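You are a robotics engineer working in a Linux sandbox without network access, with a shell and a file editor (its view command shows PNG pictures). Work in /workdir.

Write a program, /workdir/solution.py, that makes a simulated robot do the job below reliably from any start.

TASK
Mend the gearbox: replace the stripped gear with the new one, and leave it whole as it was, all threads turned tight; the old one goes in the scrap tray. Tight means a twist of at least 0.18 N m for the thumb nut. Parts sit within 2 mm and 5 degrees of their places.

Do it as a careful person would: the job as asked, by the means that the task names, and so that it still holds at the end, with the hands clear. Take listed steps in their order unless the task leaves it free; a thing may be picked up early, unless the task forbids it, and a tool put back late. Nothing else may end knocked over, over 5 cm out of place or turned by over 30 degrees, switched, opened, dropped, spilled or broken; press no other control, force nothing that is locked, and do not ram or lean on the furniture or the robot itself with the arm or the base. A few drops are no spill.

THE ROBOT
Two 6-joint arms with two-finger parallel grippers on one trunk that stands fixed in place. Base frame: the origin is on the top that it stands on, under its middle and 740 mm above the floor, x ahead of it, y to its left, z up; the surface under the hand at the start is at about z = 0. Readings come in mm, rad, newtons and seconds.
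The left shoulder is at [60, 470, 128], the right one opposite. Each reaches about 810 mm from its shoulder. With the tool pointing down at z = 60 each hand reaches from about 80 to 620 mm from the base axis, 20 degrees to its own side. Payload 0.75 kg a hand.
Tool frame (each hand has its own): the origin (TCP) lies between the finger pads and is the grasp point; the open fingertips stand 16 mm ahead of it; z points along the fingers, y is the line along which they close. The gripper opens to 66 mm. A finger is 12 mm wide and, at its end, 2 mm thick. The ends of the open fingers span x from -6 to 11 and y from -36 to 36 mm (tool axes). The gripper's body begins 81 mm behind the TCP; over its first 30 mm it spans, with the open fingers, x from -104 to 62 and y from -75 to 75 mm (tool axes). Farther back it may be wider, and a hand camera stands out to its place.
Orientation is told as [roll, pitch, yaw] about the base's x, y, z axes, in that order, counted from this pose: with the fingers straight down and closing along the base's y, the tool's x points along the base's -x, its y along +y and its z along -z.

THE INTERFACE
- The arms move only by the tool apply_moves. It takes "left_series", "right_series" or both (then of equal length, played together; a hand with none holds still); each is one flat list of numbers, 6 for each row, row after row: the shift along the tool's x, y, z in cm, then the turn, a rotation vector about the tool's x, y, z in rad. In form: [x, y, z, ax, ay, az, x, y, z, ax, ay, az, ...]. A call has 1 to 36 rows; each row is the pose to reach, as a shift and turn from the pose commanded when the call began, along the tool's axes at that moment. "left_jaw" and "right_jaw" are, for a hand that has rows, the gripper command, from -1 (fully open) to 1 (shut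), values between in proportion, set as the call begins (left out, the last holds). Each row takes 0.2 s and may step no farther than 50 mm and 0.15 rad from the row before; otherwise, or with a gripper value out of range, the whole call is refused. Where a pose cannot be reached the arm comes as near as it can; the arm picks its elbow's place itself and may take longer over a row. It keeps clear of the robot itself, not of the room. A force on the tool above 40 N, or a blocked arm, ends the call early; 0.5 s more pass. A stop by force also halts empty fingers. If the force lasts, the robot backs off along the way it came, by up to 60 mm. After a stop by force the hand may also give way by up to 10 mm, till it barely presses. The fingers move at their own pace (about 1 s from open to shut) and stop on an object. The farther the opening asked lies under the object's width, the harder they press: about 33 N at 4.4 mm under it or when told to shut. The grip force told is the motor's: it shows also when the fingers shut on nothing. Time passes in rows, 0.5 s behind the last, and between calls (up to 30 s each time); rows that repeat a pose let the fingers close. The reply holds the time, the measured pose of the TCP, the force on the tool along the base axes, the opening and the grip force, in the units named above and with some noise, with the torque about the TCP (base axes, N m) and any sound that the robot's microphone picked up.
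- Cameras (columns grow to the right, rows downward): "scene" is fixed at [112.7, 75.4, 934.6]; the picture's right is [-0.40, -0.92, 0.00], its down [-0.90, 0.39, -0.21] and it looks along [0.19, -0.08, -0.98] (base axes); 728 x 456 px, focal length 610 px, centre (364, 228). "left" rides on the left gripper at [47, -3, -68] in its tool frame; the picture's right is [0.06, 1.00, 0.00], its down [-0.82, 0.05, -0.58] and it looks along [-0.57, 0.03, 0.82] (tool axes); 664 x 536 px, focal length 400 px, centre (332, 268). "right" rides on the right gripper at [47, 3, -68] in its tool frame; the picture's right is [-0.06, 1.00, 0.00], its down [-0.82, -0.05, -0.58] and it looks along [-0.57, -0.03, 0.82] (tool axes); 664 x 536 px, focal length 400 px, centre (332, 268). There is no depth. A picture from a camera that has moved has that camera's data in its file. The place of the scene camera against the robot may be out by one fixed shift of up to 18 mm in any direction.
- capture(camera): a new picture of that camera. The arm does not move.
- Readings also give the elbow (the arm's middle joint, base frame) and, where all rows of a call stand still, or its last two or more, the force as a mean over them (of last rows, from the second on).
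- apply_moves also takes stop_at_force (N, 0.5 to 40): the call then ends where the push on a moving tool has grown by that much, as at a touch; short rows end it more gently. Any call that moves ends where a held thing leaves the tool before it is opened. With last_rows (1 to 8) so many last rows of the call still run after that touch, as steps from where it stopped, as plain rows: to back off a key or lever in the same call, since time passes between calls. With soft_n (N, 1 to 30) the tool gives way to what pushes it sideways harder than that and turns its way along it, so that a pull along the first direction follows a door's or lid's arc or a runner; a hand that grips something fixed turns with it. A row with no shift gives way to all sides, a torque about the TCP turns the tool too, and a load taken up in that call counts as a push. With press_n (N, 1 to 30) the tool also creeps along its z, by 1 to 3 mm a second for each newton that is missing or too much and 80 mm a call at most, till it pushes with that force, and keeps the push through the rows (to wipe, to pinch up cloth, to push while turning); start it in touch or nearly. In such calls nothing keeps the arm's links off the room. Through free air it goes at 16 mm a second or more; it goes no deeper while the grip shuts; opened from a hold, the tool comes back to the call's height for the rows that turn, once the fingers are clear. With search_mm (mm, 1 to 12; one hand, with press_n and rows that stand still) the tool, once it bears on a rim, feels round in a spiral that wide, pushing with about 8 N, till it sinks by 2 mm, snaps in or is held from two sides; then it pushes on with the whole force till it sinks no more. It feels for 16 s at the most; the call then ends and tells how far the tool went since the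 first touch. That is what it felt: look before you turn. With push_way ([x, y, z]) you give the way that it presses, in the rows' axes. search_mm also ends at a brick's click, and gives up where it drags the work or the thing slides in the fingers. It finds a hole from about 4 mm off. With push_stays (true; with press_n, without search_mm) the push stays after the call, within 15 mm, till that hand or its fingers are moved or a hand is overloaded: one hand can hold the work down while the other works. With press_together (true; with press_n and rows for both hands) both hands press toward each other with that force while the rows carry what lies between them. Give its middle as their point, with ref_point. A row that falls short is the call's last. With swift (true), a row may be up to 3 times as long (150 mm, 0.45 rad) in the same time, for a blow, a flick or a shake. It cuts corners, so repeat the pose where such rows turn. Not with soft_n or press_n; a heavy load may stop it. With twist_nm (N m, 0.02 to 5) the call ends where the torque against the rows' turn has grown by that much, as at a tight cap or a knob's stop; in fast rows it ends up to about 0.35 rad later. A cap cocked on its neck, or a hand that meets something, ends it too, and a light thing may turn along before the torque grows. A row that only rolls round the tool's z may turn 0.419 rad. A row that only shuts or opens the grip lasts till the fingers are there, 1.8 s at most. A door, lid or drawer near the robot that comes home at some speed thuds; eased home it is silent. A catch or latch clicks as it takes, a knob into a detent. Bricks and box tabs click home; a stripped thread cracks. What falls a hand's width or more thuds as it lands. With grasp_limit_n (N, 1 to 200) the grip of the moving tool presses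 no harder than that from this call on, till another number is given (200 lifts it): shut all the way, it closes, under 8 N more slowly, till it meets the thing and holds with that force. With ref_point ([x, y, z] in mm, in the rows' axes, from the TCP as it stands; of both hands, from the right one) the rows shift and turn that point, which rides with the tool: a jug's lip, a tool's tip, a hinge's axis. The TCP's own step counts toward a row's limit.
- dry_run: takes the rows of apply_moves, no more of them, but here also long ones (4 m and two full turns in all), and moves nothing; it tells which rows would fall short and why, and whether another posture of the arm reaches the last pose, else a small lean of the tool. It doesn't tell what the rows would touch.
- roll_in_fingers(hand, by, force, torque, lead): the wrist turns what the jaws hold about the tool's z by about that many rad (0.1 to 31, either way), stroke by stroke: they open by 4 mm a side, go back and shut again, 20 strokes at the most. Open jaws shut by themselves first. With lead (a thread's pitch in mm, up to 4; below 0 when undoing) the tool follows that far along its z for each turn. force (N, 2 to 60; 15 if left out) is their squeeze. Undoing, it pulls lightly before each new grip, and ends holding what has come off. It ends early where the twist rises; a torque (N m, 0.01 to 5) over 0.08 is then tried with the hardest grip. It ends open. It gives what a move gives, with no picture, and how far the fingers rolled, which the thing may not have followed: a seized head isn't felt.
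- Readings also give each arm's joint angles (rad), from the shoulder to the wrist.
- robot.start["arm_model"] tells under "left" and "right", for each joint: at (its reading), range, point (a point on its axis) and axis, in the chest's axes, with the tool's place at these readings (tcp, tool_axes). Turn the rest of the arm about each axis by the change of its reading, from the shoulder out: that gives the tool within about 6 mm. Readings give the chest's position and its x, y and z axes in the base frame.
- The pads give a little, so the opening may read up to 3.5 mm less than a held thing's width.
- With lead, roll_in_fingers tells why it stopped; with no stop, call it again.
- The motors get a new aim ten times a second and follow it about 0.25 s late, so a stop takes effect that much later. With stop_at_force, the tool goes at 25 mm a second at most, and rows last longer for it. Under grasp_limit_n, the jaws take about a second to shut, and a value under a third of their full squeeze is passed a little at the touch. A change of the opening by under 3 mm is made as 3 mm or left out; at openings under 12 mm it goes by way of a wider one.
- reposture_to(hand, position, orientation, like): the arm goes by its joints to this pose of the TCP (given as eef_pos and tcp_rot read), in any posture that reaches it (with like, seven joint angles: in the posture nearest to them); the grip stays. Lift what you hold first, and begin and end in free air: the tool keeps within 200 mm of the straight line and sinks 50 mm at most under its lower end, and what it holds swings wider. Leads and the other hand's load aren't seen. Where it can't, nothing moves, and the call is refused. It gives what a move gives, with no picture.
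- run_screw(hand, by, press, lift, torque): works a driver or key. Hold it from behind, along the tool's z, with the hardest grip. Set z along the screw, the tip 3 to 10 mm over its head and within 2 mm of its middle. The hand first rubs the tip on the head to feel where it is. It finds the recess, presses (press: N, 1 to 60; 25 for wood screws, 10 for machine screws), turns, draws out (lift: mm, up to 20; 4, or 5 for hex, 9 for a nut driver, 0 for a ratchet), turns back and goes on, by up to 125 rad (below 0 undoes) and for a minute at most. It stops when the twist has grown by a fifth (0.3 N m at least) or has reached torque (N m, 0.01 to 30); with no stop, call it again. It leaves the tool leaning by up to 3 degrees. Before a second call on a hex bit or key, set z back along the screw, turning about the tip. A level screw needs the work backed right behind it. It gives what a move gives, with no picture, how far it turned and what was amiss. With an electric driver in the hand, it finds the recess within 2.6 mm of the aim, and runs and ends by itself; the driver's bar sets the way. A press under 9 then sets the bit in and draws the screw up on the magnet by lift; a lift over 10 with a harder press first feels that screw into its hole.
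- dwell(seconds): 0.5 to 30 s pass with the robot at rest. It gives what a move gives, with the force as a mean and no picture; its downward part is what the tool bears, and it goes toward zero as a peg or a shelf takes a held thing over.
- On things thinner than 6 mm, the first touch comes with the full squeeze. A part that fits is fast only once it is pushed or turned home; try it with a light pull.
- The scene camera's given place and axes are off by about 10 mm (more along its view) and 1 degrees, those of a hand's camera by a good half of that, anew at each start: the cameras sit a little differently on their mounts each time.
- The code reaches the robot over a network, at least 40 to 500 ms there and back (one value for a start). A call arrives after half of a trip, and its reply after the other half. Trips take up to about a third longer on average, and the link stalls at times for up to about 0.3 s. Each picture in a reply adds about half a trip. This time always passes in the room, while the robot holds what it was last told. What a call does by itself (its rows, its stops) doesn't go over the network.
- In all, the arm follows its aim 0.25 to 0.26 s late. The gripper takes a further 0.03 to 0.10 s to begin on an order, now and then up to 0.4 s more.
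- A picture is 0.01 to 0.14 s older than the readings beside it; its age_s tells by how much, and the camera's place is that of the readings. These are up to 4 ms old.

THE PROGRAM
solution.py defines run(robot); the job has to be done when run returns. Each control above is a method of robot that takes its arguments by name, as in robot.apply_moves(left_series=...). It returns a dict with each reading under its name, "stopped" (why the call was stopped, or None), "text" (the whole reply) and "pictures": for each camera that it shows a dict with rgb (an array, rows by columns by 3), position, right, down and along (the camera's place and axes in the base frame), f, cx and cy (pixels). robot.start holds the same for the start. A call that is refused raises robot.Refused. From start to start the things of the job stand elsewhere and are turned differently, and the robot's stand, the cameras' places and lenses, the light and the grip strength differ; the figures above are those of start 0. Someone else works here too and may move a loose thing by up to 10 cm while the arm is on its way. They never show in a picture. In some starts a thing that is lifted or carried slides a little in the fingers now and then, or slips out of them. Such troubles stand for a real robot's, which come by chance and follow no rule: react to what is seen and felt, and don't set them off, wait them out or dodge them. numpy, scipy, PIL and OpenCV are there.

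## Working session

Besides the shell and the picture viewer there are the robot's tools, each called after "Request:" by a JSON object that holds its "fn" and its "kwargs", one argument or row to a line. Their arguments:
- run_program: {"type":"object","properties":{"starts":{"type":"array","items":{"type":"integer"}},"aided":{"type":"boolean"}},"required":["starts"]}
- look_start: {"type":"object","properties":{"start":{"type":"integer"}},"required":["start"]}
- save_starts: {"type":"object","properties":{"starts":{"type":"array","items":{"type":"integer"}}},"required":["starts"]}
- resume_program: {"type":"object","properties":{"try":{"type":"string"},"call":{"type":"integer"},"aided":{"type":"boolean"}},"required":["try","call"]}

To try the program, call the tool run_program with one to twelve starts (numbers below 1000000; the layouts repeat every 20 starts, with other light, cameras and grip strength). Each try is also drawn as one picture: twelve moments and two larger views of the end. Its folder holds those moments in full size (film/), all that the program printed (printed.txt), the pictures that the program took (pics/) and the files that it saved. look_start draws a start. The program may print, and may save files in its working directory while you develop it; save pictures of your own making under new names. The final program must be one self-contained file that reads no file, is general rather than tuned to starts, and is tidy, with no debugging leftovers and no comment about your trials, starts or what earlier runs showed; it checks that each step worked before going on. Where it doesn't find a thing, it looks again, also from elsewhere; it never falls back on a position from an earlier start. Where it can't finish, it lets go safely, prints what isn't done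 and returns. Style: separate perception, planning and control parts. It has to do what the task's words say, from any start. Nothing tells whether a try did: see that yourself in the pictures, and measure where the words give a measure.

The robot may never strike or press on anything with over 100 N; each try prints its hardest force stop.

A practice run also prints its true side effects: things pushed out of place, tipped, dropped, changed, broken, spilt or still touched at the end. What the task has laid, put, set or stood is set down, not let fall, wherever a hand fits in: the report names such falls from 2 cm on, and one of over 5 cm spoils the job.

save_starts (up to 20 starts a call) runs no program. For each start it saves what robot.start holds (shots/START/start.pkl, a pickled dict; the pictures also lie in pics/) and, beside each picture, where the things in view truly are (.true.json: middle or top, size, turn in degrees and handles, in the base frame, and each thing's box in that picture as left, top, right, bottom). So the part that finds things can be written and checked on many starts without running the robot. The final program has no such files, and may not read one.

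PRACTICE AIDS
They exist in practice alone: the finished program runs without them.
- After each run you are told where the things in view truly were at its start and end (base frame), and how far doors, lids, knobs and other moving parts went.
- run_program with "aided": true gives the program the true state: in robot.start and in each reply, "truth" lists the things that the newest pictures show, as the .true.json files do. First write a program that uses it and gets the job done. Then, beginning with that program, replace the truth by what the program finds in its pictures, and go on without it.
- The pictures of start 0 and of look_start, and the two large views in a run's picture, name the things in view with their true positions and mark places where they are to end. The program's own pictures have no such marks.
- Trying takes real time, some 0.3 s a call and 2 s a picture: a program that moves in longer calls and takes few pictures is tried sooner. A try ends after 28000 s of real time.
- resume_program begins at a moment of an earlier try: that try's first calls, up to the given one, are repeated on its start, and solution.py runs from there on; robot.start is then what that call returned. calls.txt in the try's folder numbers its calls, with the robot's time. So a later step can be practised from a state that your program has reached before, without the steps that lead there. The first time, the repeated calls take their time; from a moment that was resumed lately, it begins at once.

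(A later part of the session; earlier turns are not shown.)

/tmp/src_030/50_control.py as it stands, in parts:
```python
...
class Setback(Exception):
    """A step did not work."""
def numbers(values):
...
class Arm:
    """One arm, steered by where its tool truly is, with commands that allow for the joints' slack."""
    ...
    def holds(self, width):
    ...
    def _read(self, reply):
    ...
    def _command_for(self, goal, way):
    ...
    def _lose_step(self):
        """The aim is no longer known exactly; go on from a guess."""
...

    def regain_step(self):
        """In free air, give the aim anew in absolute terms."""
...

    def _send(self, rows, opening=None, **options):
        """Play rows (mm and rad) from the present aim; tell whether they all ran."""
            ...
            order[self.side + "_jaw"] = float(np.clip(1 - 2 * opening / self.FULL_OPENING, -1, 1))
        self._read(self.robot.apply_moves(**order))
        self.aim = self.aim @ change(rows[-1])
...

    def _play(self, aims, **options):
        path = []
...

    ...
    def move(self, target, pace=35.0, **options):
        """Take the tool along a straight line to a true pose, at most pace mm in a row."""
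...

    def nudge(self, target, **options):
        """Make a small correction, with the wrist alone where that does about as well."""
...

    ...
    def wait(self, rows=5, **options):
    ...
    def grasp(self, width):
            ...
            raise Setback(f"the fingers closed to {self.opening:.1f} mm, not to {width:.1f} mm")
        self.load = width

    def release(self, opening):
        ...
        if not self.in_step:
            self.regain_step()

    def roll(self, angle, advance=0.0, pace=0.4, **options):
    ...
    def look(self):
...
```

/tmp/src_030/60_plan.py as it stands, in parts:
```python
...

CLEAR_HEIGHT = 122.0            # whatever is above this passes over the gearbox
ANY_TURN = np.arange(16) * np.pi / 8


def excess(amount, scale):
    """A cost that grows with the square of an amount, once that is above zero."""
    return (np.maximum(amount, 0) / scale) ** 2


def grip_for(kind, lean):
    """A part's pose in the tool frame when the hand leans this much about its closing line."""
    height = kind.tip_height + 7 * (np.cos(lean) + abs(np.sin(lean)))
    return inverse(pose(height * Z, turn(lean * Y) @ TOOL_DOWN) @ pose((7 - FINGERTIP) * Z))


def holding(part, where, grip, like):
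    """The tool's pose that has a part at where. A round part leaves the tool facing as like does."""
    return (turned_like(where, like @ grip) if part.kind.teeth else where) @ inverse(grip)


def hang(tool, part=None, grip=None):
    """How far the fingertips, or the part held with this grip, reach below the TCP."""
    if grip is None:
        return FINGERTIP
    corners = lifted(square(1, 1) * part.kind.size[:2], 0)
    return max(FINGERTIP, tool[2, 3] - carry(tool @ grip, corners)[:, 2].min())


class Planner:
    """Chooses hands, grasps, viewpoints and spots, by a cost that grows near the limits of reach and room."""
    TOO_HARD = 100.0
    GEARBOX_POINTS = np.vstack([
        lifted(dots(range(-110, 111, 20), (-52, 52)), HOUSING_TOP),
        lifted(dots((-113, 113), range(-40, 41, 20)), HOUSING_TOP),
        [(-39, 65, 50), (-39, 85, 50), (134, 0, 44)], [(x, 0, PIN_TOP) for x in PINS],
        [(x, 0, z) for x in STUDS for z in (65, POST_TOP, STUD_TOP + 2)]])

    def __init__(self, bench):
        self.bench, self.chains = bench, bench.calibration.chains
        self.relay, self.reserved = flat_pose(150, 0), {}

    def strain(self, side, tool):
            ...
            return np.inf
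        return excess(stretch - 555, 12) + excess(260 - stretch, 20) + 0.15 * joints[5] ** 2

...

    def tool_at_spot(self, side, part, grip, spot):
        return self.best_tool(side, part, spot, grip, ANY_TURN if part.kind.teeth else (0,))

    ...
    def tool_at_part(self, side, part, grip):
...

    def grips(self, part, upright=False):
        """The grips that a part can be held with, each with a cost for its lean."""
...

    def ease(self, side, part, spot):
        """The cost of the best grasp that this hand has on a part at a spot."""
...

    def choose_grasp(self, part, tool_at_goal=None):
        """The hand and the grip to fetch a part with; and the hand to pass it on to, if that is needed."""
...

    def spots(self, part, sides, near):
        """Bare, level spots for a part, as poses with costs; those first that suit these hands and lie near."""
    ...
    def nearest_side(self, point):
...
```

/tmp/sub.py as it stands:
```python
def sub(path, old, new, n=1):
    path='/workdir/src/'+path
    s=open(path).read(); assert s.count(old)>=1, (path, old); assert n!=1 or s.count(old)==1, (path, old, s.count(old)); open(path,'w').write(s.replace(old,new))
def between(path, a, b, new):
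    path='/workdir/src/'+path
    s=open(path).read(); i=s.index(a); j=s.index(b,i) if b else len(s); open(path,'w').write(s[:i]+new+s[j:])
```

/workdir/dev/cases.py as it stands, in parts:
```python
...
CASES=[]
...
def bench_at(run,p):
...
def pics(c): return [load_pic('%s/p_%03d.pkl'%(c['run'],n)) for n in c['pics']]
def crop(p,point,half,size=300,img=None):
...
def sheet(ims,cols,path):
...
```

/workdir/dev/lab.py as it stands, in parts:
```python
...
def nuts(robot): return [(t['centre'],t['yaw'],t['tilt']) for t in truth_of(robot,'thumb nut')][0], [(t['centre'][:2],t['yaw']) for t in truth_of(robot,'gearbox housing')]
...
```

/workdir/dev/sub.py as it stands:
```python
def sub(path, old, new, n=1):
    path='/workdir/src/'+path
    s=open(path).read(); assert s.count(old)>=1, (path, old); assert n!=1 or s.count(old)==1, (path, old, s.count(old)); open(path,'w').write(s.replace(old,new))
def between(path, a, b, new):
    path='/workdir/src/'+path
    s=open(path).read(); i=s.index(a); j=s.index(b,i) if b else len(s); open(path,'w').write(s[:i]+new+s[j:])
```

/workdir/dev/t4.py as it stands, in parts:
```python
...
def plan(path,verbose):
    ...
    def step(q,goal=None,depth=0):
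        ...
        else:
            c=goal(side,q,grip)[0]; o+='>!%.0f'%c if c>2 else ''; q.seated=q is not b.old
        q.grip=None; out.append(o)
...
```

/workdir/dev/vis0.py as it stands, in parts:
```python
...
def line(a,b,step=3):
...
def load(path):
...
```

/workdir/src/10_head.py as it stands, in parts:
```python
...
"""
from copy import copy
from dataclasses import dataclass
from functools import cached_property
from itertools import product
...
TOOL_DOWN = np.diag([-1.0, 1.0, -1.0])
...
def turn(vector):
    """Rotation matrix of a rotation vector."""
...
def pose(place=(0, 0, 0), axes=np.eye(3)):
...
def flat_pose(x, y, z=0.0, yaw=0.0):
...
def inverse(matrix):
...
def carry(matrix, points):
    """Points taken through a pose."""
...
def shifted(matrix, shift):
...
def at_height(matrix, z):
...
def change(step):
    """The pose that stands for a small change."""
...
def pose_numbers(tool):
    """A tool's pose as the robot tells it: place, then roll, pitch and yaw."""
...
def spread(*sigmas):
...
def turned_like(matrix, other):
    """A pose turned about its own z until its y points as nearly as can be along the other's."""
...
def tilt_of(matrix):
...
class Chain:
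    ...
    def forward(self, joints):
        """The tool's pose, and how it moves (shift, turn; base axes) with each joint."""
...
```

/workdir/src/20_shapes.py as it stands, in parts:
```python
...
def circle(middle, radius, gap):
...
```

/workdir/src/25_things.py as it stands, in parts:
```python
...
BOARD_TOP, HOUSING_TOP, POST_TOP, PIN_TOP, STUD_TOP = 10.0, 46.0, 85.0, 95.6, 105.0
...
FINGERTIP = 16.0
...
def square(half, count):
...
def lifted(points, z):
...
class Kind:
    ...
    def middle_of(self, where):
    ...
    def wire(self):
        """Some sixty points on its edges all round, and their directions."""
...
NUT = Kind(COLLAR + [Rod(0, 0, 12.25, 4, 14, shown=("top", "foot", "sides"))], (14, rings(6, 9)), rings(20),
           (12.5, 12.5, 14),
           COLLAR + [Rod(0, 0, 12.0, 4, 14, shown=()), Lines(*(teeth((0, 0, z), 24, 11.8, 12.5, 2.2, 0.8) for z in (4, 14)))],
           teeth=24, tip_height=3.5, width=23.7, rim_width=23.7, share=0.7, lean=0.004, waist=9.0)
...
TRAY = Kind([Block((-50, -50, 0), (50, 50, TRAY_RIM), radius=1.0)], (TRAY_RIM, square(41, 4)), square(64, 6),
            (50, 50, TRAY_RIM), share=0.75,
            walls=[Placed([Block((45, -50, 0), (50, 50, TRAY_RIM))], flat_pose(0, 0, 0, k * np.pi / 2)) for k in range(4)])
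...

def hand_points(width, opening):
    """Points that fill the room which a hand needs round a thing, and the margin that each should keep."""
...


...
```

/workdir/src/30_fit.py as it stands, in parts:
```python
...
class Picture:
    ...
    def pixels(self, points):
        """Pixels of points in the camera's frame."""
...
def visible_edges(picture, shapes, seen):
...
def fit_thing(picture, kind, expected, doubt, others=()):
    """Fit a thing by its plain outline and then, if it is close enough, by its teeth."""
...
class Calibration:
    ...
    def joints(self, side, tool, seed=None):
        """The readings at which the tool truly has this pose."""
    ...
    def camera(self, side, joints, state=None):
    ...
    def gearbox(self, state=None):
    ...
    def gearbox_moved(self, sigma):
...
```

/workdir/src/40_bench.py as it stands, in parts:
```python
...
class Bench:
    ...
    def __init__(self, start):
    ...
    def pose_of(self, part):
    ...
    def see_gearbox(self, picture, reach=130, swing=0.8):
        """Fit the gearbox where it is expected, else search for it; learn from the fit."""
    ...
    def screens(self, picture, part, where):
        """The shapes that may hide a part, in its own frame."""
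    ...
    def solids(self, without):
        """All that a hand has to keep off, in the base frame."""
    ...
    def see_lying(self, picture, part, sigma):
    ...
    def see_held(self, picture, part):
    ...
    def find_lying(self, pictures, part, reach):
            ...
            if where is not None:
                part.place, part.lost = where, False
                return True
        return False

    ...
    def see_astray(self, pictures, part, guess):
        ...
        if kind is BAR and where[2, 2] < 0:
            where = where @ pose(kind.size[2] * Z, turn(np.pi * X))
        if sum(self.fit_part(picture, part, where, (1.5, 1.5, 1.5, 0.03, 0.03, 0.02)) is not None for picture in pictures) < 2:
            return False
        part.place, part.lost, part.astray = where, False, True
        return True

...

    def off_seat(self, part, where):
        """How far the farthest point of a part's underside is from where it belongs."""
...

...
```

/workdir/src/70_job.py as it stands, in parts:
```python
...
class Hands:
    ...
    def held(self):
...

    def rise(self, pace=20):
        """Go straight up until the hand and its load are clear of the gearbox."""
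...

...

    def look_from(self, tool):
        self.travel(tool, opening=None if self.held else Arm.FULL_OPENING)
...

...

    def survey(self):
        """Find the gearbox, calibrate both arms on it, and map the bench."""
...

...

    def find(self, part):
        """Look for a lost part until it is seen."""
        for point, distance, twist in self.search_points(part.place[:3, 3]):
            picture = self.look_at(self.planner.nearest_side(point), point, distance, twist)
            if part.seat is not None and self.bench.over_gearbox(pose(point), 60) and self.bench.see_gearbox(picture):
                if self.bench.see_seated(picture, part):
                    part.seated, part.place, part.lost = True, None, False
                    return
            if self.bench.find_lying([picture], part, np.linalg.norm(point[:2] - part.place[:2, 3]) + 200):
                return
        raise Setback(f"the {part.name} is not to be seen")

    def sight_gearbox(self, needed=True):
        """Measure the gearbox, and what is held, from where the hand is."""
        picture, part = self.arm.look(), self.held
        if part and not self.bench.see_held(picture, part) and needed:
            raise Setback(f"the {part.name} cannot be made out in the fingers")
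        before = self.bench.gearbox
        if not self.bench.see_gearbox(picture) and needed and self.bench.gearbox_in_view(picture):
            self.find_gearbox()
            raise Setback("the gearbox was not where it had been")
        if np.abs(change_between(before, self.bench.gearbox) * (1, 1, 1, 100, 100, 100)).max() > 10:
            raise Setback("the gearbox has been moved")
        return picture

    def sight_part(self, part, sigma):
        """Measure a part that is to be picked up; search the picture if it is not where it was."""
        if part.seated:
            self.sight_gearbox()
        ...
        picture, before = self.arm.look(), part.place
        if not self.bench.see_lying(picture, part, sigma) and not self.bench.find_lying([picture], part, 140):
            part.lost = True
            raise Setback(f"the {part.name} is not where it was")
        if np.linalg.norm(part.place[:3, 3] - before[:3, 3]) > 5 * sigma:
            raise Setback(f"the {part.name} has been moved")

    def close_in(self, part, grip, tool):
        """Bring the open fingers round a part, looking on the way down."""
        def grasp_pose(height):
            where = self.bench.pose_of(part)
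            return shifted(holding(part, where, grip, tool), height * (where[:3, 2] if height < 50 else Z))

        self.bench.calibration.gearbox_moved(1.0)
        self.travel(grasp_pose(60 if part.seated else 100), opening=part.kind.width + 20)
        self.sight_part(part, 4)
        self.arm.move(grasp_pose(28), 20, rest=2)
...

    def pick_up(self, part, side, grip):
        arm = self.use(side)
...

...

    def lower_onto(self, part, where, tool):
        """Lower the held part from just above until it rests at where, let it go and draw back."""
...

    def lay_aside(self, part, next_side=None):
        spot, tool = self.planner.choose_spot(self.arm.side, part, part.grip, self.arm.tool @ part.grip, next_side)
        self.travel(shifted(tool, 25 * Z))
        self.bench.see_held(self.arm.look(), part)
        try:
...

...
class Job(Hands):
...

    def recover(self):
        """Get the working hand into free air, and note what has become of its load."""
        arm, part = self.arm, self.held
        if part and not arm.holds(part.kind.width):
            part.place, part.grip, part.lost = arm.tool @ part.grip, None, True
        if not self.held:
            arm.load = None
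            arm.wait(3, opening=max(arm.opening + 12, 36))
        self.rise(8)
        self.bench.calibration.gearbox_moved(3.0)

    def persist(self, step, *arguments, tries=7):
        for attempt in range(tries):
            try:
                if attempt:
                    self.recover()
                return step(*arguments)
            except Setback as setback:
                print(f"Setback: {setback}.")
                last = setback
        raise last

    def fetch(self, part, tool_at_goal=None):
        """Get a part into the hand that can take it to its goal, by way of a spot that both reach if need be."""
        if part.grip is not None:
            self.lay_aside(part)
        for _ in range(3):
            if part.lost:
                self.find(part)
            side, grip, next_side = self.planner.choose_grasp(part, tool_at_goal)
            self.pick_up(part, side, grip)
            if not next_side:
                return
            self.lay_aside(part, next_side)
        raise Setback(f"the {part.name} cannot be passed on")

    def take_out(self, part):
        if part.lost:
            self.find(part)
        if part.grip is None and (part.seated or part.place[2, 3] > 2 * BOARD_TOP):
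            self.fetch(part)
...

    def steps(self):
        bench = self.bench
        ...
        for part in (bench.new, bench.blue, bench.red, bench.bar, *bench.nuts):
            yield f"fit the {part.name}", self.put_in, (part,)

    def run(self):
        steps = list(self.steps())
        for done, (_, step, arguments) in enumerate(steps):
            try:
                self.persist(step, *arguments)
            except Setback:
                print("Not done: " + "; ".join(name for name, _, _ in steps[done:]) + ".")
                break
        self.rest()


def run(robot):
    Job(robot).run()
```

```bash
cd /workdir; python3 - <<'E'
exec(open('/tmp/sub.py').read())
# ---- bench
sub('40_bench.py','''            where = where @ pose(kind.size[2] * Z, turn(np.pi * X))
''','''            where = where @ pose(kind.size[2] * Z, turn(np.pi * X))
        if kind.teeth:
            where = where @ flat_pose(0, 0, 0, np.arctan2(where[2, 1], where[2, 0]))
''')
sub('40_bench.py','''        part.place, part.lost, part.astray = where, False, True
''','''        part.place, part.lost = where, False
        part.astray |= tilt_of(where) > 0.15 or where[2, 3] > 2 * BOARD_TOP
''')
sub('40_bench.py','''    def off_seat(self''','''    def in_tray(self, part):
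        if part.place is None or part.lost or self.tray.lost:
            return False
        return np.abs(carry(inverse(self.tray.place), part.place[:3, 3])[:2]).max() < 25

    def off_seat(self''')
# ---- control
between('50_control.py','    def regain_step(self):','    def _send(self','''    def _order(self, control, **arguments):
        try:
            self._read(control(**arguments))
        except self.robot.Refused as refusal:
            raise Setback(f"the {self.side} arm refused a move ({refusal})") from refusal

    def _check(self, may_stop=False):
        stopped = self.reply["stopped"]
        if stopped or "out of reach" in self.reply["text"]:
            self._lose_step()
        if self.load and not self.holds(self.load):
            raise Setback("the part slipped out of the fingers")
        if stopped and not may_stop:
            raise Setback(f"the {self.side} arm was stopped: {stopped}")
        return not stopped

    def swing(self, goal):
        """In free air, go by the joints to these readings. This also gives the aim anew in absolute terms."""
        command, like = self._command_for(goal, 0), np.zeros(7)
        like[self.chain.used] = command
        aim = self.chain.forward(command)[0]
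        values = numbers(pose_numbers(aim))
        self._order(self.robot.reposture_to, hand=self.side, position=values[:3], orientation=values[3:],
                    like=numbers(like))
        self.aim, self.in_step = aim, True
        self._check()

''')
between('50_control.py','        self._read(self.robot.apply_moves(**order))','    def _play(self','''        self._order(self.robot.apply_moves, **order)
        self.aim = self.aim @ change(rows[-1])
        return self._check(may_stop="twist_nm" in options)

''')
sub('50_control.py','''            self.regain_step()
''','''            self.swing(self.joints)
''')
sub('50_control.py','''    def nudge(self''','''    def straightens_wrist(self, target):
        """Whether the wrist comes near to straight on the way to a true pose, where a straight line cannot be held."""
        return min(self.joints[4], self.calibration.joints(self.side, target)[4]) < 0.3

    def nudge(self''')
sub('50_control.py','''        self.load = width
''','''        self.load = self.opening
''')
# ---- plan
between('60_plan.py','CLEAR_HEIGHT = ','def holding','''CLEAR_HEIGHT = 122.0            # whatever is above this passes over the gearbox
MEETING = (290.0, 0.0, 280.0)   # where one hand takes a part from the other
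ANY_TURN = np.arange(16) * np.pi / 8
USUAL_LEANS = (0, -0.15, 0.15, -0.3, 0.3)
WIDE_LEANS = (-0.45, 0.45, -0.6, 0.6)
STEEP_LEANS = (-1.95, 1.95, -2.25, 2.25, -2.55, 2.55, -2.85, 2.85, np.pi)


def other_side(side):
    return SIDES[1 - SIDES.index(side)]


def excess(amount, scale):
    """A cost that grows with the square of an amount, once that is above zero."""
    return (np.maximum(amount, 0) / scale) ** 2


def grip_for(kind, lean):
    """A part's pose in the tool frame when the hand leans this much about its closing line."""
    if abs(lean) < 1:
        height, overlap = kind.tip_height + 7 * (np.cos(lean) + abs(np.sin(lean))), 7
    else:
        height, overlap = kind.waist, min(kind.size[2] - kind.waist - 1.5 + 4 * abs(np.sin(lean)), 7)
    return inverse(pose(height * Z, turn(lean * Y) @ TOOL_DOWN) @ pose((overlap - FINGERTIP) * Z))


def is_steep(grip):
    """Whether the hand holds a part from the side or from below, so that it cannot set it down upright."""
    return -grip[2, 2] < np.cos(1)


def grip_width(kind, grip):
    return kind.rim_width if is_steep(grip) else kind.width


def grip_opening(kind, grip):
    return min(grip_width(kind, grip) + 20, Arm.FULL_OPENING)


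''')
between('60_plan.py','def hang(','    def __init__(self, bench):','''def hang(tool, part=None, grip=None):
    """How far the hand, or the part held with this grip, reaches below the TCP."""
    points = hand_points(20, 30)[0]
    if grip is not None:
        corners = square(1, 1) * part.kind.size[:2]
        points = np.vstack([points] + [carry(grip, lifted(corners, z)) for z in (0, part.kind.size[2])])
    return -(points @ tool[2, :3]).min()


class Planner:
    """Chooses hands, grasps, viewpoints and spots, by a cost that grows near the limits of reach and room."""
    TOO_HARD = 100.0

''')
between('60_plan.py','        return excess(stretch - 555, 12)','    def tool_at_spot','''        wrist = excess(0.55 - abs(joints[4]), 0.05) + excess(abs(joints[3]) - 1.15, 0.05) + 0.15 * joints[5] ** 2
        return excess(stretch - 555, 12) + excess(260 - stretch, 20) + wrist

    def crowding(self, tool, part, grip):
        """How near the hand, with its fingers round a part, comes to the ground and to other things."""
        points, margins = hand_points(grip_width(part.kind, grip), grip_opening(part.kind, grip))
        points = carry(tool, points)
        low = points[:, 2] < CLEAR_HEIGHT
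        if not low.any():
            return 0.0
        ground = min(BOARD_TOP, tool[2, 3] - depth_below(tool, part, grip))
        gaps = np.min([points[low, 2] - ground] + [solid.gaps(points[low]) for solid in self.bench.solids(part)], axis=0)
        return excess(1 - (gaps / margins[low]).min(), 1 / 6)

    def best_tool(self, side, part, where, grip, turns):
        """Of the ways to have a part at where, turned about its own axis, the easiest: its cost and tool pose."""
        if part.kind.teeth:
            grip = turned_like(grip, pose())
        best = np.inf, where @ inverse(grip)
        for angle in turns:
            tool = where @ flat_pose(0, 0, 0, angle) @ inverse(grip)
            cost = excess(np.pi - tilt_of(tool) - 0.3, 0.12)
            if cost < min(best[0], self.TOO_HARD):
                above = at_height(tool, CLEAR_HEIGHT + hang(tool, part, grip))
                cost += max(self.strain(side, tool), self.strain(side, above))
                if cost < best[0]:
                    best = min(best, (cost + self.crowding(tool, part, grip), tool), key=lambda option: option[0])
        return best

''')
between('60_plan.py','    def grips(self','    def ease(self','''    def grips(self, part, leans=USUAL_LEANS):
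        """The grips that a part can be held with, each with a cost for its lean."""
        return [(grip_for(part.kind, lean) @ flat_pose(0, 0, 0, flip), min((lean / 0.1) ** 2, 40))
                for lean in leans for flip in ((0,) if part.kind.teeth else (0, np.pi))]

''')
sub('60_plan.py','''    def spots(self''','''    def choose_rescue(self, part):
        """The hand and the grip for a part that may lie anywhere and any way up."""
        leans = USUAL_LEANS + WIDE_LEANS + (STEEP_LEANS if part.kind.teeth else ())
        cost, side, grip = min(((cost / 4 + self.tool_at_part(side, part, grip)[0], side, grip)
                                for side in SIDES for grip, cost in self.grips(part, leans)),
                               key=lambda option: option[0])
        if not cost < self.TOO_HARD:
            raise Setback(f"the {part.name} lies where no hand gets at it")
        return side, grip

    def choose_meeting(self, side, part):
        """The poses of this hand and the other as they meet on the held part in mid-air, their fingers crosswise."""
        options, across = [], (X if side == "right" else -X)
        for lean, roll, cross in product(np.arange(0.9, 1.9, 0.22), ANY_TURN, (-np.pi / 2, np.pi / 2)):
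            offer = pose(MEETING, turn(lean * across) @ TOOL_DOWN @ turn(roll * Z))
            take = offer @ turned_like(part.grip, pose()) @ flat_pose(0, 0, 0, cross) @ inverse(grip_for(part.kind, 0))
            cost = sum(self.strain(hand, tool @ pose(-back * Z))
                       for hand, tool in ((side, offer), (other_side(side), take)) for back in (0, 100))
            options.append((cost + (take[2, 2] - offer[2, 2]) ** 2, offer, take))
        cost, offer, take = min(options, key=lambda option: option[0])
        if not cost < self.TOO_HARD:
            raise Setback(f"the hands cannot meet on the {part.name}")
        return offer, take

    def spots(self''')
E
cat /tmp/z4.txt
```

```text
113#125 left nut  t180 | d  3 ok d 5 t179  4/7s
113#227 right nut t180 | d506  | d408  | d418  4/7s
113#256 bar       t  0 | d  2 ok d 3 t  1  4/6s
113#287 bar       t  0 | d  4 ok d 4 t  1  5/7s
113#317 bar       t  0 | d  4 ok d 3 t  1  4/6s
113#343 bar       t  0 | d  9 ok d 4 t  1  4/6s
113#388 red gear  t  0 | d  3 ok d 3 t  0  5/7s
113#410 red gear  t  0 | d  4 ok d 3 t  0  5/7s
113#440 red gear  t  0 | d  4 ok d 5 t  0  5/7s
113#474 red gear  t  0 | d  5 ok d 5 t  0  5/7s
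113#498 blue gear t  0 | d  3 ok d 4 t  0  5/7s
113#540 blue gear t  0 | d  3 ok d 4 t  0  5/7s
113#572 blue gear t  0 | d  3 ok d 3 t  0  5/7s
113#597 stripped  t180 | d 14 ok d 4 t179  5/6s
113#622 new gear  t 10 | d  3 ok d 3 t 10  5/6s
113#651 new gear  t  0 | d  6 ok d 6 t  0  5/6s
113#677 new gear  t  0 | d  6 ok d 3 t  0  5/7s
114#125 left nut  t180 | d425  | d444  | d318  4/7s
114#247 right nut t  0 | d  4 ok d 3 t  1  5/7s
117#135 left nut  t180 | d  3 ok d 5 t179  4/5s
117#250 right nut t  0 | d  2 ok d 4 t  1  4/6s
117#278 right nut t  0 | d  7 ok d 2 t  0  | d 12 ok d 2 t  1  3/7s
117#307 right nut t  0 | d  2 ok d 3 t  1  4/6s
117#338 right nut t  0 | d  2 ok d 5 t  1  4/7s
117#367 bar       t  0 | d  7 ok d 6 t  0  4/6s
117#393 bar       t  0 | d  6 ok d 4 t  0  | d 17 ok d 7 t  4  | d 39  4/8s
117#425 red gear  t  0 | d  3 ok d 5 t  0  4/6s
117#453 red gear  t  0 | d  4 ok d 3 t  0  4/6s
120#141 left nut  t  0 | d  5 ok d 5 t  1  4/7s
120#172 left nut  t180 | d  4 ok d 5 t179  4/6s
120#288 right nut t  0 | d  8 ok d 7 t  1  4/7s
120#318 right nut t  0 | d  9 ok d 6 t  1  4/6s
120#344 right nut t  0 | d  6 ok d 5 t  0  4/8s
121#123 left nut  t  0 | d  3 ok d 4 t  1  4/6s
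121#152 left nut  t  0 | d  3 ok d 3 t 13 BAD 4/7s
121#184 left nut  t180 | d  3 ok d 3 t179  4/6s
121#308 right nut t180 | d 99  | d111  | d125  4/7s
121#332 bar       t  0 | d  2 ok d 3 t  1  4/5s
121#364 bar       t  0 | d  4 ok d 2 t  0  4/6s
121#398 bar       t 41 | d  4 ok d 3 t 40  | d 19 MISS | d 33  4/7s
121#424 red gear  t  0 | d  3 ok d 3 t  0  4/6s
121#453 red gear  t 59 | d  3 ok d 4 t 61  4/6s
121#477 blue gear t  0 | d  5 ok d 5 t  0  4/4s
121#503 blue gear t  9 | d  4 ok d 5 t  9  4/5s
121#532 blue gear t  9 | d  3 ok d 5 t  8  3/5s
121#562 blue gear t  0 | d  3 ok d 5 t  0  3/4s
121#587 stripped  t 20 | d  5 ok d14 t163 BAD 4/5s
121#614 stripped  t 28 | d  5 ok d14 t152 BAD 4/5s
121#642 new gear  t 16 | d  4 ok d 4 t 16  4/5s
121#670 new gear  t  0 | d  6 ok d 4 t  0  4/6s
121#699 new gear  t  4 | d  4 ok d 4 t  5  4/5s
```

```bash
cd /workdir; python3 - <<'E'
exec(open('/tmp/sub.py').read())
sub('10_head.py','from functools import cached_property','from functools import cached_property, lru_cache')
sub('10_head.py','from copy import copy','from contextlib import suppress\nfrom copy import copy')
sub('25_things.py','def hand_points','@lru_cache\ndef hand_points')
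sub('60_plan.py','''        corners = square(1, 1) * part.kind.size[:2]
        points = np.vstack([points] + [carry(grip, lifted(corners, z)) for z in (0, part.kind.size[2])])
''','''        points = np.vstack([points, carry(grip, part.kind.wire[0])])
''')
sub('60_plan.py','tool[2, 3] - depth_below(tool, part, grip))','carry(tool @ grip, part.kind.wire[0])[:, 2].min())')
# ---- job
between('70_job.py','    def rise(self','    def look_from','''    def clear_of_bench(self, tool, spare=0.0):
        """A pose raised, if need be, until the hand and its load pass over the gearbox."""
        part = self.held
        return at_height(tool, max(tool[2, 3], CLEAR_HEIGHT + spare + hang(tool, part, part and part.grip)))

    def rise(self, pace=20, spare=0.0):
        """Go straight up until the hand and its load are clear of the gearbox."""
        clear = self.clear_of_bench(self.arm.tool, spare)
        if self.arm.tool[2, 3] < clear[2, 3] - 6:
            self.arm.move(clear, pace, free=False)
        if not self.arm.in_step:
            self.arm.swing(self.arm.joints)

    def travel(self, target, **options):
        """Go to a pose by a way that is clear of everything on the bench."""
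        arm, clear = self.arm, self.clear_of_bench(target)
        self.rise()
        if arm.straightens_wrist(clear):
            self.rise(spare=50)
            arm.swing(self.bench.calibration.joints(arm.side, self.clear_of_bench(target, 50)))
        arm.move(clear, 45, rest=2, **options)
        if target[2, 3] < clear[2, 3]:
            arm.move(target, 25, rest=2)

''')
sub('70_job.py','''    def survey(self):''','''    def look_near(self, point, distance, twist=0.0):
        """Look at a point with the nearer hand, and take the gearbox's measure too if it is close by."""
        picture = self.look_at(self.planner.nearest_side(point), point, distance, twist)
        if self.bench.over_gearbox(pose(point), 60):
            self.bench.see_gearbox(picture)
        return picture

    def survey(self):''')
between('70_job.py','    def find(self, part):','    def sight_gearbox','''    def find(self, part):
        """Look for a lost part until it is seen."""
        bench, pictures, tried = self.bench, [], []
        for point, distance, twist in self.search_points(part.place[:3, 3]):
            pictures.append(self.look_near(point, distance, twist))
            if part.kind is TRAY:
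                if bench.find_lying(pictures[-1:], part, np.linalg.norm(point - part.place[:3, 3]) + 200):
                    return
            elif len(pictures) >= 3:
                for guess in bench.guess_poses(pictures[-3:], part, point, 90)[:3]:
                    middle = part.kind.middle_of(guess)
                    if sum(np.linalg.norm(middle - other) < 20 for other in tried) < 2:
                        tried.append(middle)
                        if self.examine(part, middle):
                            return
        raise Setback(f"the {part.name} is not to be seen")

    def examine(self, part, point):
        """Look closely, from three sides, whether and how a part lies at a point."""
        bench = self.bench
        pictures = [self.look_near(point, 200, twist) for twist in (-1.8, 0, 1.8)]
        if bench.over_gearbox(pose(point)) and sum(bench.see_seated(picture, part) for picture in pictures) > 1:
            part.seated, part.place, part.lost = True, None, False
            part.astray &= part.kind is not NUT
            return True
        return any(bench.see_astray(pictures, part, guess) for guess in bench.guess_poses(pictures, part, point, 20)[:1])

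''')
sub('70_job.py','''        if not self.bench.see_lying(picture, part, sigma) and not self.bench.find_lying([picture], part, 140):
            part.lost = True
            raise Setback(f"the {part.name} is not where it was")
''','''        if not self.bench.see_lying(picture, part, sigma):
            if part.astray or not self.bench.find_lying([picture], part, 140):
                part.lost = True
                raise Setback(f"the {part.name} is not where it was")
''')
between('70_job.py','        def grasp_pose(height):','        self.sight_part(part, 4)','''        def grasp_pose(height):
            target = holding(part, self.bench.pose_of(part), grip, tool)
            return shifted(target, height * (Z if part.seated else -target[:3, 2]))

        self.bench.calibration.gearbox_moved(1.0)
        self.travel(grasp_pose(60 if part.seated else 100), opening=grip_opening(part.kind, grip))
''')
between('70_job.py','    def pick_up(self','    def lower_onto','''    def take_hold(self, part, where):
        """Note that the fingers have shut on a part at where."""
        part.grip = inverse(self.arm.tool) @ where
        part.grip[1, 3] -= part.kind.middle_of(part.grip)[1]
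        part.seated, part.place = False, None

    def pick_up(self, part, side, grip):
        arm, seated = self.use(side), part.seated
        self.close_in(part, grip, self.planner.tool_at_part(side, part, grip)[1])
        if seated and part.kind is NUT:
            self.take_hold(part, self.unscrew(part))
        else:
            arm.grasp(grip_width(part.kind, grip))
            self.take_hold(part, self.bench.pose_of(part))
        if part.astray and not seated:
            arm.move(arm.tool @ pose(-20 * Z), 5, free=False)
        self.rise(5 if seated or part.astray else 15)
        self.bench.calibration.gearbox_moved(1.5 * (seated or part.astray))
        if not self.bench.see_held(arm.look(), part):
            raise Setback(f"the {part.name} cannot be made out in the fingers")

    def hand_over(self, part):
        """Hold a part out, underside first in the fingers, for the other hand to take it from its top."""
        giver, taker = self.arm, self.arms[other_side(self.arm.side)]
        offer, take = self.planner.choose_meeting(giver.side, part)
        self.travel(offer)
        self.bench.see_held(giver.look(), part)
        keeper, where = giver, giver.tool @ part.grip
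        self.arm, part.place, part.grip, part.astray = taker, where, None, True
        try:
            self.close_in(part, grip_for(part.kind, 0), take)
            taker.grasp(part.kind.width)
            keeper, where = taker, part.place
        finally:
            self.arm = self.arms[other_side(keeper.side)]
            with suppress(Setback):
                self.arm.release(Arm.FULL_OPENING if keeper is taker else part.kind.width + 20)
                self.arm.move(self.arm.tool @ pose(-100 * Z), 15, free=False)
                self.rest()
            self.arm, part.lost = keeper, False
            self.take_hold(part, where)
        if not self.bench.see_held(taker.look(), part):
            raise Setback(f"the {part.name} cannot be made out in the fingers")

    def let_go(self, part):
        """Open the fingers and note where the part then is."""
        part.place, part.grip, part.astray = self.arm.tool @ part.grip, None, False
        self.arm.release(self.arm.opening + 16)

''')
sub('70_job.py','''    def lay_aside(self, part, next_side=None):
''','''    def lay_aside(self, part, next_side=None):
        if is_steep(part.grip):
            self.hand_over(part)
''')
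between('70_job.py','    def recover(self):','    def steps(self):','''    def recover(self):
        """Get the working hand into free air, and note what has become of its load."""
        arm, part = self.arm, self.held
        arm.load = None
        if part:
            arm.wait(5)
            if arm.opening > 3.5:
                arm.load = arm.opening
            else:
                part.place, part.grip, part.lost, part.astray = arm.tool @ part.grip, None, True, True
        if not self.held:
            arm.wait(3, opening=max(arm.opening + 12, 36))
        self.rise(8)
        self.bench.calibration.gearbox_moved(3.0)

    def persist(self, step, *arguments, tries=7):
        """Do a step, and again after a setback; tell whether it worked in the end."""
        for attempt in range(tries):
            try:
                if attempt:
                    self.recover()
                step(*arguments)
                return True
            except (Setback, np.linalg.LinAlgError) as setback:
                print(f"Setback: {setback}.")
        return False

    def retrieve(self, part):
        """Bring a part that is lost, has fallen or is still in the hand to a spot where it lies well."""
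        if part.lost:
            self.find(part)
        if part.astray and part.grip is None:
            side, grip = self.planner.choose_rescue(part)
            try:
                self.pick_up(part, side, grip)
            finally:
                part.lost = part.place is not None
        if part.grip is not None:
            self.lay_aside(part)

    def fetch(self, part, tool_at_goal=None):
        """Get a part into the hand that can take it to its goal, by way of a spot that both reach if need be."""
        for _ in range(3):
            side, grip, next_side = self.planner.choose_grasp(part, tool_at_goal)
            self.pick_up(part, side, grip)
            if not next_side:
                return
            self.lay_aside(part, next_side)
        raise Setback(f"the {part.name} cannot be passed on")

    def take_out(self, part):
        self.retrieve(part)
        if part.seated:
            self.fetch(part)
            self.lay_aside(part)

    def scrap(self, part):
        self.retrieve(part)
        if self.bench.tray.lost:
            self.find(self.bench.tray)
        if not self.bench.in_tray(part):
            self.fetch(part, self.planner.tool_at_tray)
            self.lay_in_tray(part)

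    def put_in(self, part):
        self.retrieve(part)
        if not part.seated:
            self.fetch(part, self.planner.tool_at_seat)
            self.fit_on(part)
        elif part.kind is NUT:
            side, grip, _ = self.planner.choose_grasp(part)
            self.use(side)
            self.close_in(part, grip, self.planner.tool_at_part(side, part, grip)[1])
        if part.kind is NUT:
            self.screw_down(part)

    def inspect(self):
        """See that the bar and its nuts hold the gears in, and that the stripped gear still lies in the tray."""
        bench = self.bench
        for twist, part in product((0.0, 1.5, -1.5), (bench.bar, *bench.nuts)):
            if part not in self.approved:
                picture = self.look_near(bench.pose_of(part)[:3, 3], 200, twist)
                self.approved |= {other for other in (bench.bar, *bench.nuts) if bench.see_seated(picture, other)}
        if len(self.approved) < 3:
            raise Setback("the bar and its nuts are not all seen in their places")
        if not bench.old.lost and bench.old.grip is None:
            bench.old.lost = not bench.see_lying(self.look_near(bench.old.place[:3, 3], 200), bench.old, 4)
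        self.scrap(bench.old)

    def withdraw(self):
        """Lay down what is still held, and draw the hand clear."""
        self.recover()
        if self.held:
            self.lay_aside(self.held)
        self.rest()

    def abandon(self):
        """Lower what is held until it touches something, let go of it and draw the hand clear."""
        part = self.held
        if part:
            with suppress(Setback):
                self.arm.move(at_height(self.arm.tool, hang(self.arm.tool, part, part.grip)), 4, False, stop_at_force=15)
            self.let_go(part)
        self.rest()

''')
between('70_job.py','''            yield f"fit the {part.name}"''','def run(robot)','''            yield f"fit the {part.name}", self.put_in, (part,)
        yield "check the work", self.inspect, ()

    def run(self):
        steps = list(self.steps())
        for done, (_, step, arguments) in enumerate(steps):
            if not self.persist(step, *arguments):
                print("Not done: " + "; ".join(name for name, _, _ in steps[done:]) + ".")
                break
        if not self.persist(self.withdraw, tries=3):
            self.persist(self.abandon, tries=2)


''')
sub('70_job.py','''        for twist, part in product((0.0, 1.5, -1.5), (bench.bar, *bench.nuts)):
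            if part not in self.approved:
                picture = self.look_near(bench.pose_of(part)[:3, 3], 200, twist)
                self.approved |= {other for other in (bench.bar, *bench.nuts) if bench.see_seated(picture, other)}
        if len(self.approved) < 3:
            raise Setback("the bar and its nuts are not all seen in their places")
''','''        for part in (*bench.nuts[::-1], bench.bar):
            pictures = (self.look_near(bench.pose_of(part)[:3, 3], 150, twist) for twist in (0.0, 1.5, -1.5))
            if not any(bench.see_seated(picture, part) for picture in pictures):
                raise Setback(f"the {part.name} is not seen in its place")
''')
sub('70_job.py',"4, False, stop_at_force=15)","4, free=False, stop_at_force=15)")
E
tail -22 /tmp/z4.txt
for r in runs/027_start10? ; do echo $r; done | xargs -n5 -P2 env OMP_NUM_THREADS=1 python3 dev/t4.py
```

```text
121#670 new gear  t  0 | d  6 ok d 4 t  0  4/6s
121#699 new gear  t  4 | d  4 ok d 4 t  5  4/5s
121#724 new gear  t146 | d 18 ok d 4 t146  5/7s
124#117 left nut  t  0 | d  2 ok d 3 t  0  5/8s
126#122 left nut  t 90 | d  4 MISS 3/5s
126#231 right nut t  0 | d  3 ok d 3 t  1  4/5s
126#258 right nut t180 | d  2 ok d 4 t179  3/6s
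126#288 bar       t  0 | d  4 ok d 3 t  1  3/4s
126#321 bar       t  0 | d  4 ok d 2 t  1  4/6s
126#356 bar       t  0 | d  2 ok d 1 t  2  3/4s
126#382 bar       t  0 | d  8 ok d 1 t  0  4/6s
126#425 red gear  t  0 | d  4 ok d 2 t  0  3/4s
128#125 left nut  t 90 | d 20 ok d10 t 97 BAD | d189 ok d182 t 82 BAD | d  7 ok d 5 t 97 BAD 3/6s
128#249 right nut t  0 | d  7 ok d 6 t  1  4/6s
128#287 right nut t  0 | d199 ok d196 t 90 BAD | d  6 ok d 6 t  1  | d189 ok d188 t 89 BAD 4/10s
128#318 right nut t  0 | d  6 ok d 6 t  1  3/5s
128#353 bar       t  0 | d  7 ok d 5 t  1  4/5s
128#387 bar       t  0 | d  6 ok d 5 t  0  4/5s
128#443 red gear  t  0 | d  6 ok d 7 t  0  4/5s
129#134 left nut  t  0 | d  4 ok d 4 t  0  5/8s
135#148 left nut  t  0 | d  7 ok d 5 t  1  4/7s
135#173 left nut  t  0 | d  6 ok d 5 t  0  4/8sTraceback (most recent call last):
  File "/workdir/dev/t4.py", line 26, in <module>
    cks=sorted(glob.glob(d+'/ck_*.pkl'),key=lambda f:int(f.split('_')[-1][:-4])); plan(cks[1],0)
                                                                                  ~~~~^^^^^^^^^^
  File "/workdir/dev/t4.py", line 22, in plan
    for q in (b.new,b.blue,b.red,b.bar,*b.nuts): step(q,pl.tool_at_seat)
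                                                 ~~~~^^^^^^^^^^^^^^^^^^^
  File "/workdir/dev/t4.py", line 8, in step
    side,grip,nxt=pl.choose_grasp(q,goal); direct=not nxt; c,tool=pl.tool_at_part(side,q,grip); o='%s:%s'%(q.name.split()[0][:3]+'N'*(q.kind is NUT),side[0].upper())
                  ~~~~~~~~~~~~~~~^^^^^^^^
  File "/workdir/src/60_plan.py", line 136, in choose_grasp
    fetch = leaning + costs(self.tool_at_part, ways) + (awry if part.seated else 0)
                      ~~~~~^^^^^^^^^^^^^^^^^^^^^^^^^
  File "/workdir/src/60_plan.py", line 128, in costs
    return np.array([tool_at(side, part, grip)[0] for side, grip, _ in ways])
                     ~~~~~~~^^^^^^^^^^^^^^^^^^
  File "/workdir/src/60_plan.py", line 114, in tool_at_part
    return self.tool_at_seat(side, part, grip) if part.seated else self.tool_at_spot(side, part, grip, part.place)
                                                                   ~~~~~~~~~~~~~~~~~^^^^^^^^^^^^^^^^^^^^^^^^^^^^^^
  File "/workdir/src/60_plan.py", line 105, in tool_at_spot
    return self.best_tool(side, part, spot, grip, ANY_TURN if part.kind.teeth else (0,))
           ~~~~~~~~~~~~~~^^^^^^^^^^^^^^^^^^^^^^^^^^^^^^^^^^^^^^^^^^^^^^^^^^^^^^^^^^^^^^^
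  File "/workdir/src/60_plan.py", line 101, in best_tool
    best = min(best, (cost + self.crowding(tool, part, grip), tool), key=lambda option: option[0])
                             ~~~~~~~~~~~~~^^^^^^^^^^^^^^^^^^
  File "/workdir/src/60_plan.py", line 86, in crowding
    gaps = np.min([points[low, 2] - ground] + [solid.gaps(points[low]) for solid in self.bench.solids(part)], axis=0)
                                                                                    ~~~~~~~~~~~~~~~~~^^^^^^
  File "/workdir/src/40_bench.py", line 115, in solids
    Placed(part.kind.walls or part.kind.shapes, self.pose_of(part))
    ~~~~~~^^^^^^^^^^^^^^^^^^^^^^^^^^^^^^^^^^^^^^^^^^^^^^^^^^^^^^^^^
  File "/workdir/src/20_shapes.py", line 150, in __init__
    self.shapes, self.where, self.back, self.shown = shapes, where, inverse(where), shown
                                                                    ~~~~~~~^^^^^^^
  File "/workdir/src/10_head.py", line 69, in inverse
    return pose(-matrix[:3, :3].T @ matrix[:3, 3], matrix[:3, :3].T)
                 ~~~~~~^^^^^^^^
TypeError: 'NoneType' object is not subscriptable
Traceback (most recent call last):
  File "/workdir/dev/t4.py", line 26, in <module>
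    cks=sorted(glob.glob(d+'/ck_*.pkl'),key=lambda f:int(f.split('_')[-1][:-4])); plan(cks[1],0)
                                                                                  ~~~~^^^^^^^^^^
  File "/workdir/dev/t4.py", line 22, in plan
    for q in (b.new,b.blue,b.red,b.bar,*b.nuts): step(q,pl.tool_at_seat)
                                                 ~~~~^^^^^^^^^^^^^^^^^^^
  File "/workdir/dev/t4.py", line 8, in step
    side,grip,nxt=pl.choose_grasp(q,goal); direct=not nxt; c,tool=pl.tool_at_part(side,q,grip); o='%s:%s'%(q.name.split()[0][:3]+'N'*(q.kind is NUT),side[0].upper())
                  ~~~~~~~~~~~~~~~^^^^^^^^
  File "/workdir/src/60_plan.py", line 136, in choose_grasp
    fetch = leaning + costs(self.tool_at_part, ways) + (awry if part.seated else 0)
                      ~~~~~^^^^^^^^^^^^^^^^^^^^^^^^^
  File "/workdir/src/60_plan.py", line 128, in costs
    return np.array([tool_at(side, part, grip)[0] for side, grip, _ in ways])
                     ~~~~~~~^^^^^^^^^^^^^^^^^^
  File "/workdir/src/60_plan.py", line 114, in tool_at_part
    return self.tool_at_seat(side, part, grip) if part.seated else self.tool_at_spot(side, part, grip, part.place)
                                                                   ~~~~~~~~~~~~~~~~~^^^^^^^^^^^^^^^^^^^^^^^^^^^^^^
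  File "/workdir/src/60_plan.py", line 105, in tool_at_spot
    return self.best_tool(side, part, spot, grip, ANY_TURN if part.kind.teeth else (0,))
           ~~~~~~~~~~~~~~^^^^^^^^^^^^^^^^^^^^^^^^^^^^^^^^^^^^^^^^^^^^^^^^^^^^^^^^^^^^^^^
  File "/workdir/src/60_plan.py", line 101, in best_tool
    best = min(best, (cost + self.crowding(tool, part, grip), tool), key=lambda option: option[0])
                             ~~~~~~~~~~~~~^^^^^^^^^^^^^^^^^^
  File "/workdir/src/60_plan.py", line 86, in crowding
    gaps = np.min([points[low, 2] - ground] + [solid.gaps(points[low]) for solid in self.bench.solids(part)], axis=0)
                                                                                    ~~~~~~~~~~~~~~~~~^^^^^^
  File "/workdir/src/40_bench.py", line 115, in solids
    Placed(part.kind.walls or part.kind.shapes, self.pose_of(part))
    ~~~~~~^^^^^^^^^^^^^^^^^^^^^^^^^^^^^^^^^^^^^^^^^^^^^^^^^^^^^^^^^
  File "/workdir/src/20_shapes.py", line 150, in __init__
    self.shapes, self.where, self.back, self.shown = shapes, where, inverse(where), shown
                                                                    ~~~~~~~^^^^^^^
  File "/workdir/src/10_head.py", line 69, in inverse
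    return pose(-matrix[:3, :3].T @ matrix[:3, 3], matrix[:3, :3].T)
                 ~~~~~~^^^^^^^^
TypeError: 'NoneType' object is not subscriptable
```

```bash
cd /workdir; sed -i 's/q.seated=q is not b.old$/q.seated=q is not b.old; q.place=None if q.seated else b.tray.place/' dev/t4.py
for r in runs/027_start10? ; do echo $r; done | xargs -n5 -P2 env OMP_NUM_THREADS=1 python3 dev/t4.py 2>&1 | tail -12
```

```text
100 6.9s lefN:L>(352,237) rigN:R>(223,-132) bar:L>(286,252) red:L>(313,372) blu:L>(136,78t) str:L>(136,0t) str:R new:L~0.22 blu:L red:L bar:L~0.15!3 lefN:L rigN:R
101 7.0s lefN:L>(250,261) rigN:R>(277,-129) bar:L>(169,159t) red:L>(307,336) blu:L>(385,186) str:L>(169,3t) str:R new:L blu:L red:L bar:L~0.15!2 lefN:L rigN:R
102 4.5s lefN:L>(229,243) rigN:R>(223,-78) bar:L>(145,159t) red:L>(235,330) blu:L>(424,129) str:L>(142,3t) str:R new:L blu:L red:L bar:L~0.15!2 lefN:L rigN:R
103 4.0s lefN:L>(346,345) rigN:R>(271,-129) bar:L>(364,282) red:L>(190,78t) blu:L>(169,150t) str:L>(169,-6t) str:R new:L~0.21 blu:L red:L bar:L~0.15!2 lefN:L rigN:R
104 3.7s lefN:L>(274,93) rigN:R>(289,-189) bar:R~0.15>(202,-156t) red:R>(289,-255) blu:R~0.15>(139,-72t) str:L~0.15>(169,0t) str:R new:L~0.06 blu:R~0.15 red:R bar:R~0.15!3>!2 lefN:L rigN:R
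105 6.9s lefN:L>(214,246) rigN:R>(283,-114) bar:L>(139,159t) red:L>(313,264) blu:L>(364,60) str:L>(127,3t) str:R new:L blu:L red:L bar:L~0.15!2 lefN:L rigN:R
106 6.9s lefN:L>(352,294) rigN:R!7>(259,-75) bar:L>(229,240) red:L>(364,369) blu:L>(139,153t) str:L>(223,3) str:R new:L blu:L red:L bar:L~0.15!2 lefN:L rigN:R>!7
107 6.7s lefN:L>(223,237) rigN:R>(223,-93) bar:L>(142,168t) red:L>(358,258) blu:L>(130,15t) str:L>(217,-27) str:R new:L blu:L red:L bar:L~0.15!2 lefN:L rigN:R
108 6.4s lefN:L>(394,237) rigN:R!2>(283,-72) bar:L~0.15>(196,156t) red:L~0.15!6>(397,309) blu:L~0.15>(136,204t) str:L>(169,0t) str:R new:L~0.14 blu:L~0.15 red:L~0.15>!6 bar:L~0.15!3 lefN:L rigN:R>!2
109 6.4s lefN:R!6>(352,-249) rigN:R>(241,-282) bar:R>(145,-96t) red:R>(142,-249t) blu:R>(421,-279) str:R new:L~0.05>(226,3) new:R blu:R red:R bar:R~0.15!2 lefN:R>!6 rigN:R
```

```bash
cd /workdir; cat dev/overlay.py | head -30; cat > dev/z5.py <<'E'
exec(open('/workdir/dev/cases.py').read())
ims=[]
for c in CASES:
    if c['id'] not in sys.argv[1:]: continue
    P=pics(c); b=bench_at(c['run'],P[0]); part=[q for q in b.parts if q.name==c['part']][0]; t=c['truth']
    G=b.guess_poses(P[:3],part,c['drop'][:3,3],90)
    for g in G[:1]:
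        d=np.linalg.norm(carry(g,part.kind.size[2]/2*Z)-t['centre']); use=P[-2:]+P[:1] if d<25 and part.kind.teeth else P[:3]
        got=[]; f=b.fit_part
        def spy(p,q,w,s):
            got.append(w); o=b.screens(p,q,w); fit=fit_thing(p,q.kind,inverse(p.camera)@w,spread(*s),o); print('   share %.2f n%d c%.1f'%(fit.share,fit.count,fit.cost),end=''); return f(p,q,w,s)
        b.fit_part=spy; print(c['id'],end=''); part.place=c['drop']; b.see_astray(use,part,g); print(); del b.fit_part; w=got[0]
        for p in use:
            im=crop(p,part.kind.middle_of(w),part.kind.size[0]*1.5+6,260); ims.append(im.copy())
            pts,_=visible_edges(p,part.kind.shapes+b.screens(p,part,w),inverse(p.camera)@w); u=p.pixels(carry(inverse(p.camera)@w,pts))
            m=part.kind.middle_of(w); u0=p.pixels(carry(inverse(p.camera),m)); h=(part.kind.size[0]*1.5+6)*p.focal/np.linalg.norm(p.camera[:3,3]-m)
            for q in (u-u0)*130/h+130: cv2.circle(im,tuple(q.round().astype(int)),1,(255,0,255),-1)
            ims.append(im)
sheet(ims,6,'/tmp/s.png')
E
python3 dev/z5.py '128#287' '128#125' '126#122' '121#587' '121#614'
```

```text
def overlay(picture, items, scale=2, crop=None, mask=True):
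    """items: (shapes, seen, colour)"""
    img = cv2.resize(picture.rgb, None, fx=scale, fy=scale, interpolation=cv2.INTER_CUBIC)
    if mask:
        cs, _ = cv2.findContours(cv2.resize(picture.open, None, fx=scale, fy=scale, interpolation=cv2.INTER_NEAREST), cv2.RETR_LIST, cv2.CHAIN_APPROX_SIMPLE)
        cv2.drawContours(img, cs, -1, (255, 0, 255), 1)
    for shapes, seen, colour in items:
        pts, _ = visible_edges(picture, shapes, seen)
        for u in picture.pixels(carry(seen, pts)):
            cv2.circle(img, tuple(int(v) for v in ((u + .5) * scale - .5) * 16), 16, colour, -1, cv2.LINE_AA, 4)
    if crop is not None:
        x0, y0, x1, y1 = [int(c * scale) for c in crop]
        img = img[max(y0,0):y1, max(x0,0):x1]
    return img
def save_rgb(path, img):
    cv2.imwrite(path, img[..., ::-1])
121#587   share 0.79 n264 c6.6   share 0.78 n264 c1.1   share 0.82 n150 c1.3
121#614   share 0.71 n264 c1.5   share 0.65 n264 c1.1   share 0.74 n264 c1.1
126#122   share 0.95 n146 c0.8   share 0.93 n137 c0.3   share 0.99 n163 c0.1
128#125   share 0.92 n156 c2.7   share 0.88 n150 c0.4   share 0.00 n0 c0.0
128#287   share 0.97 n166 c0.1   share 0.95 n54 c0.0   share 0.00 n0 c0.0
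```

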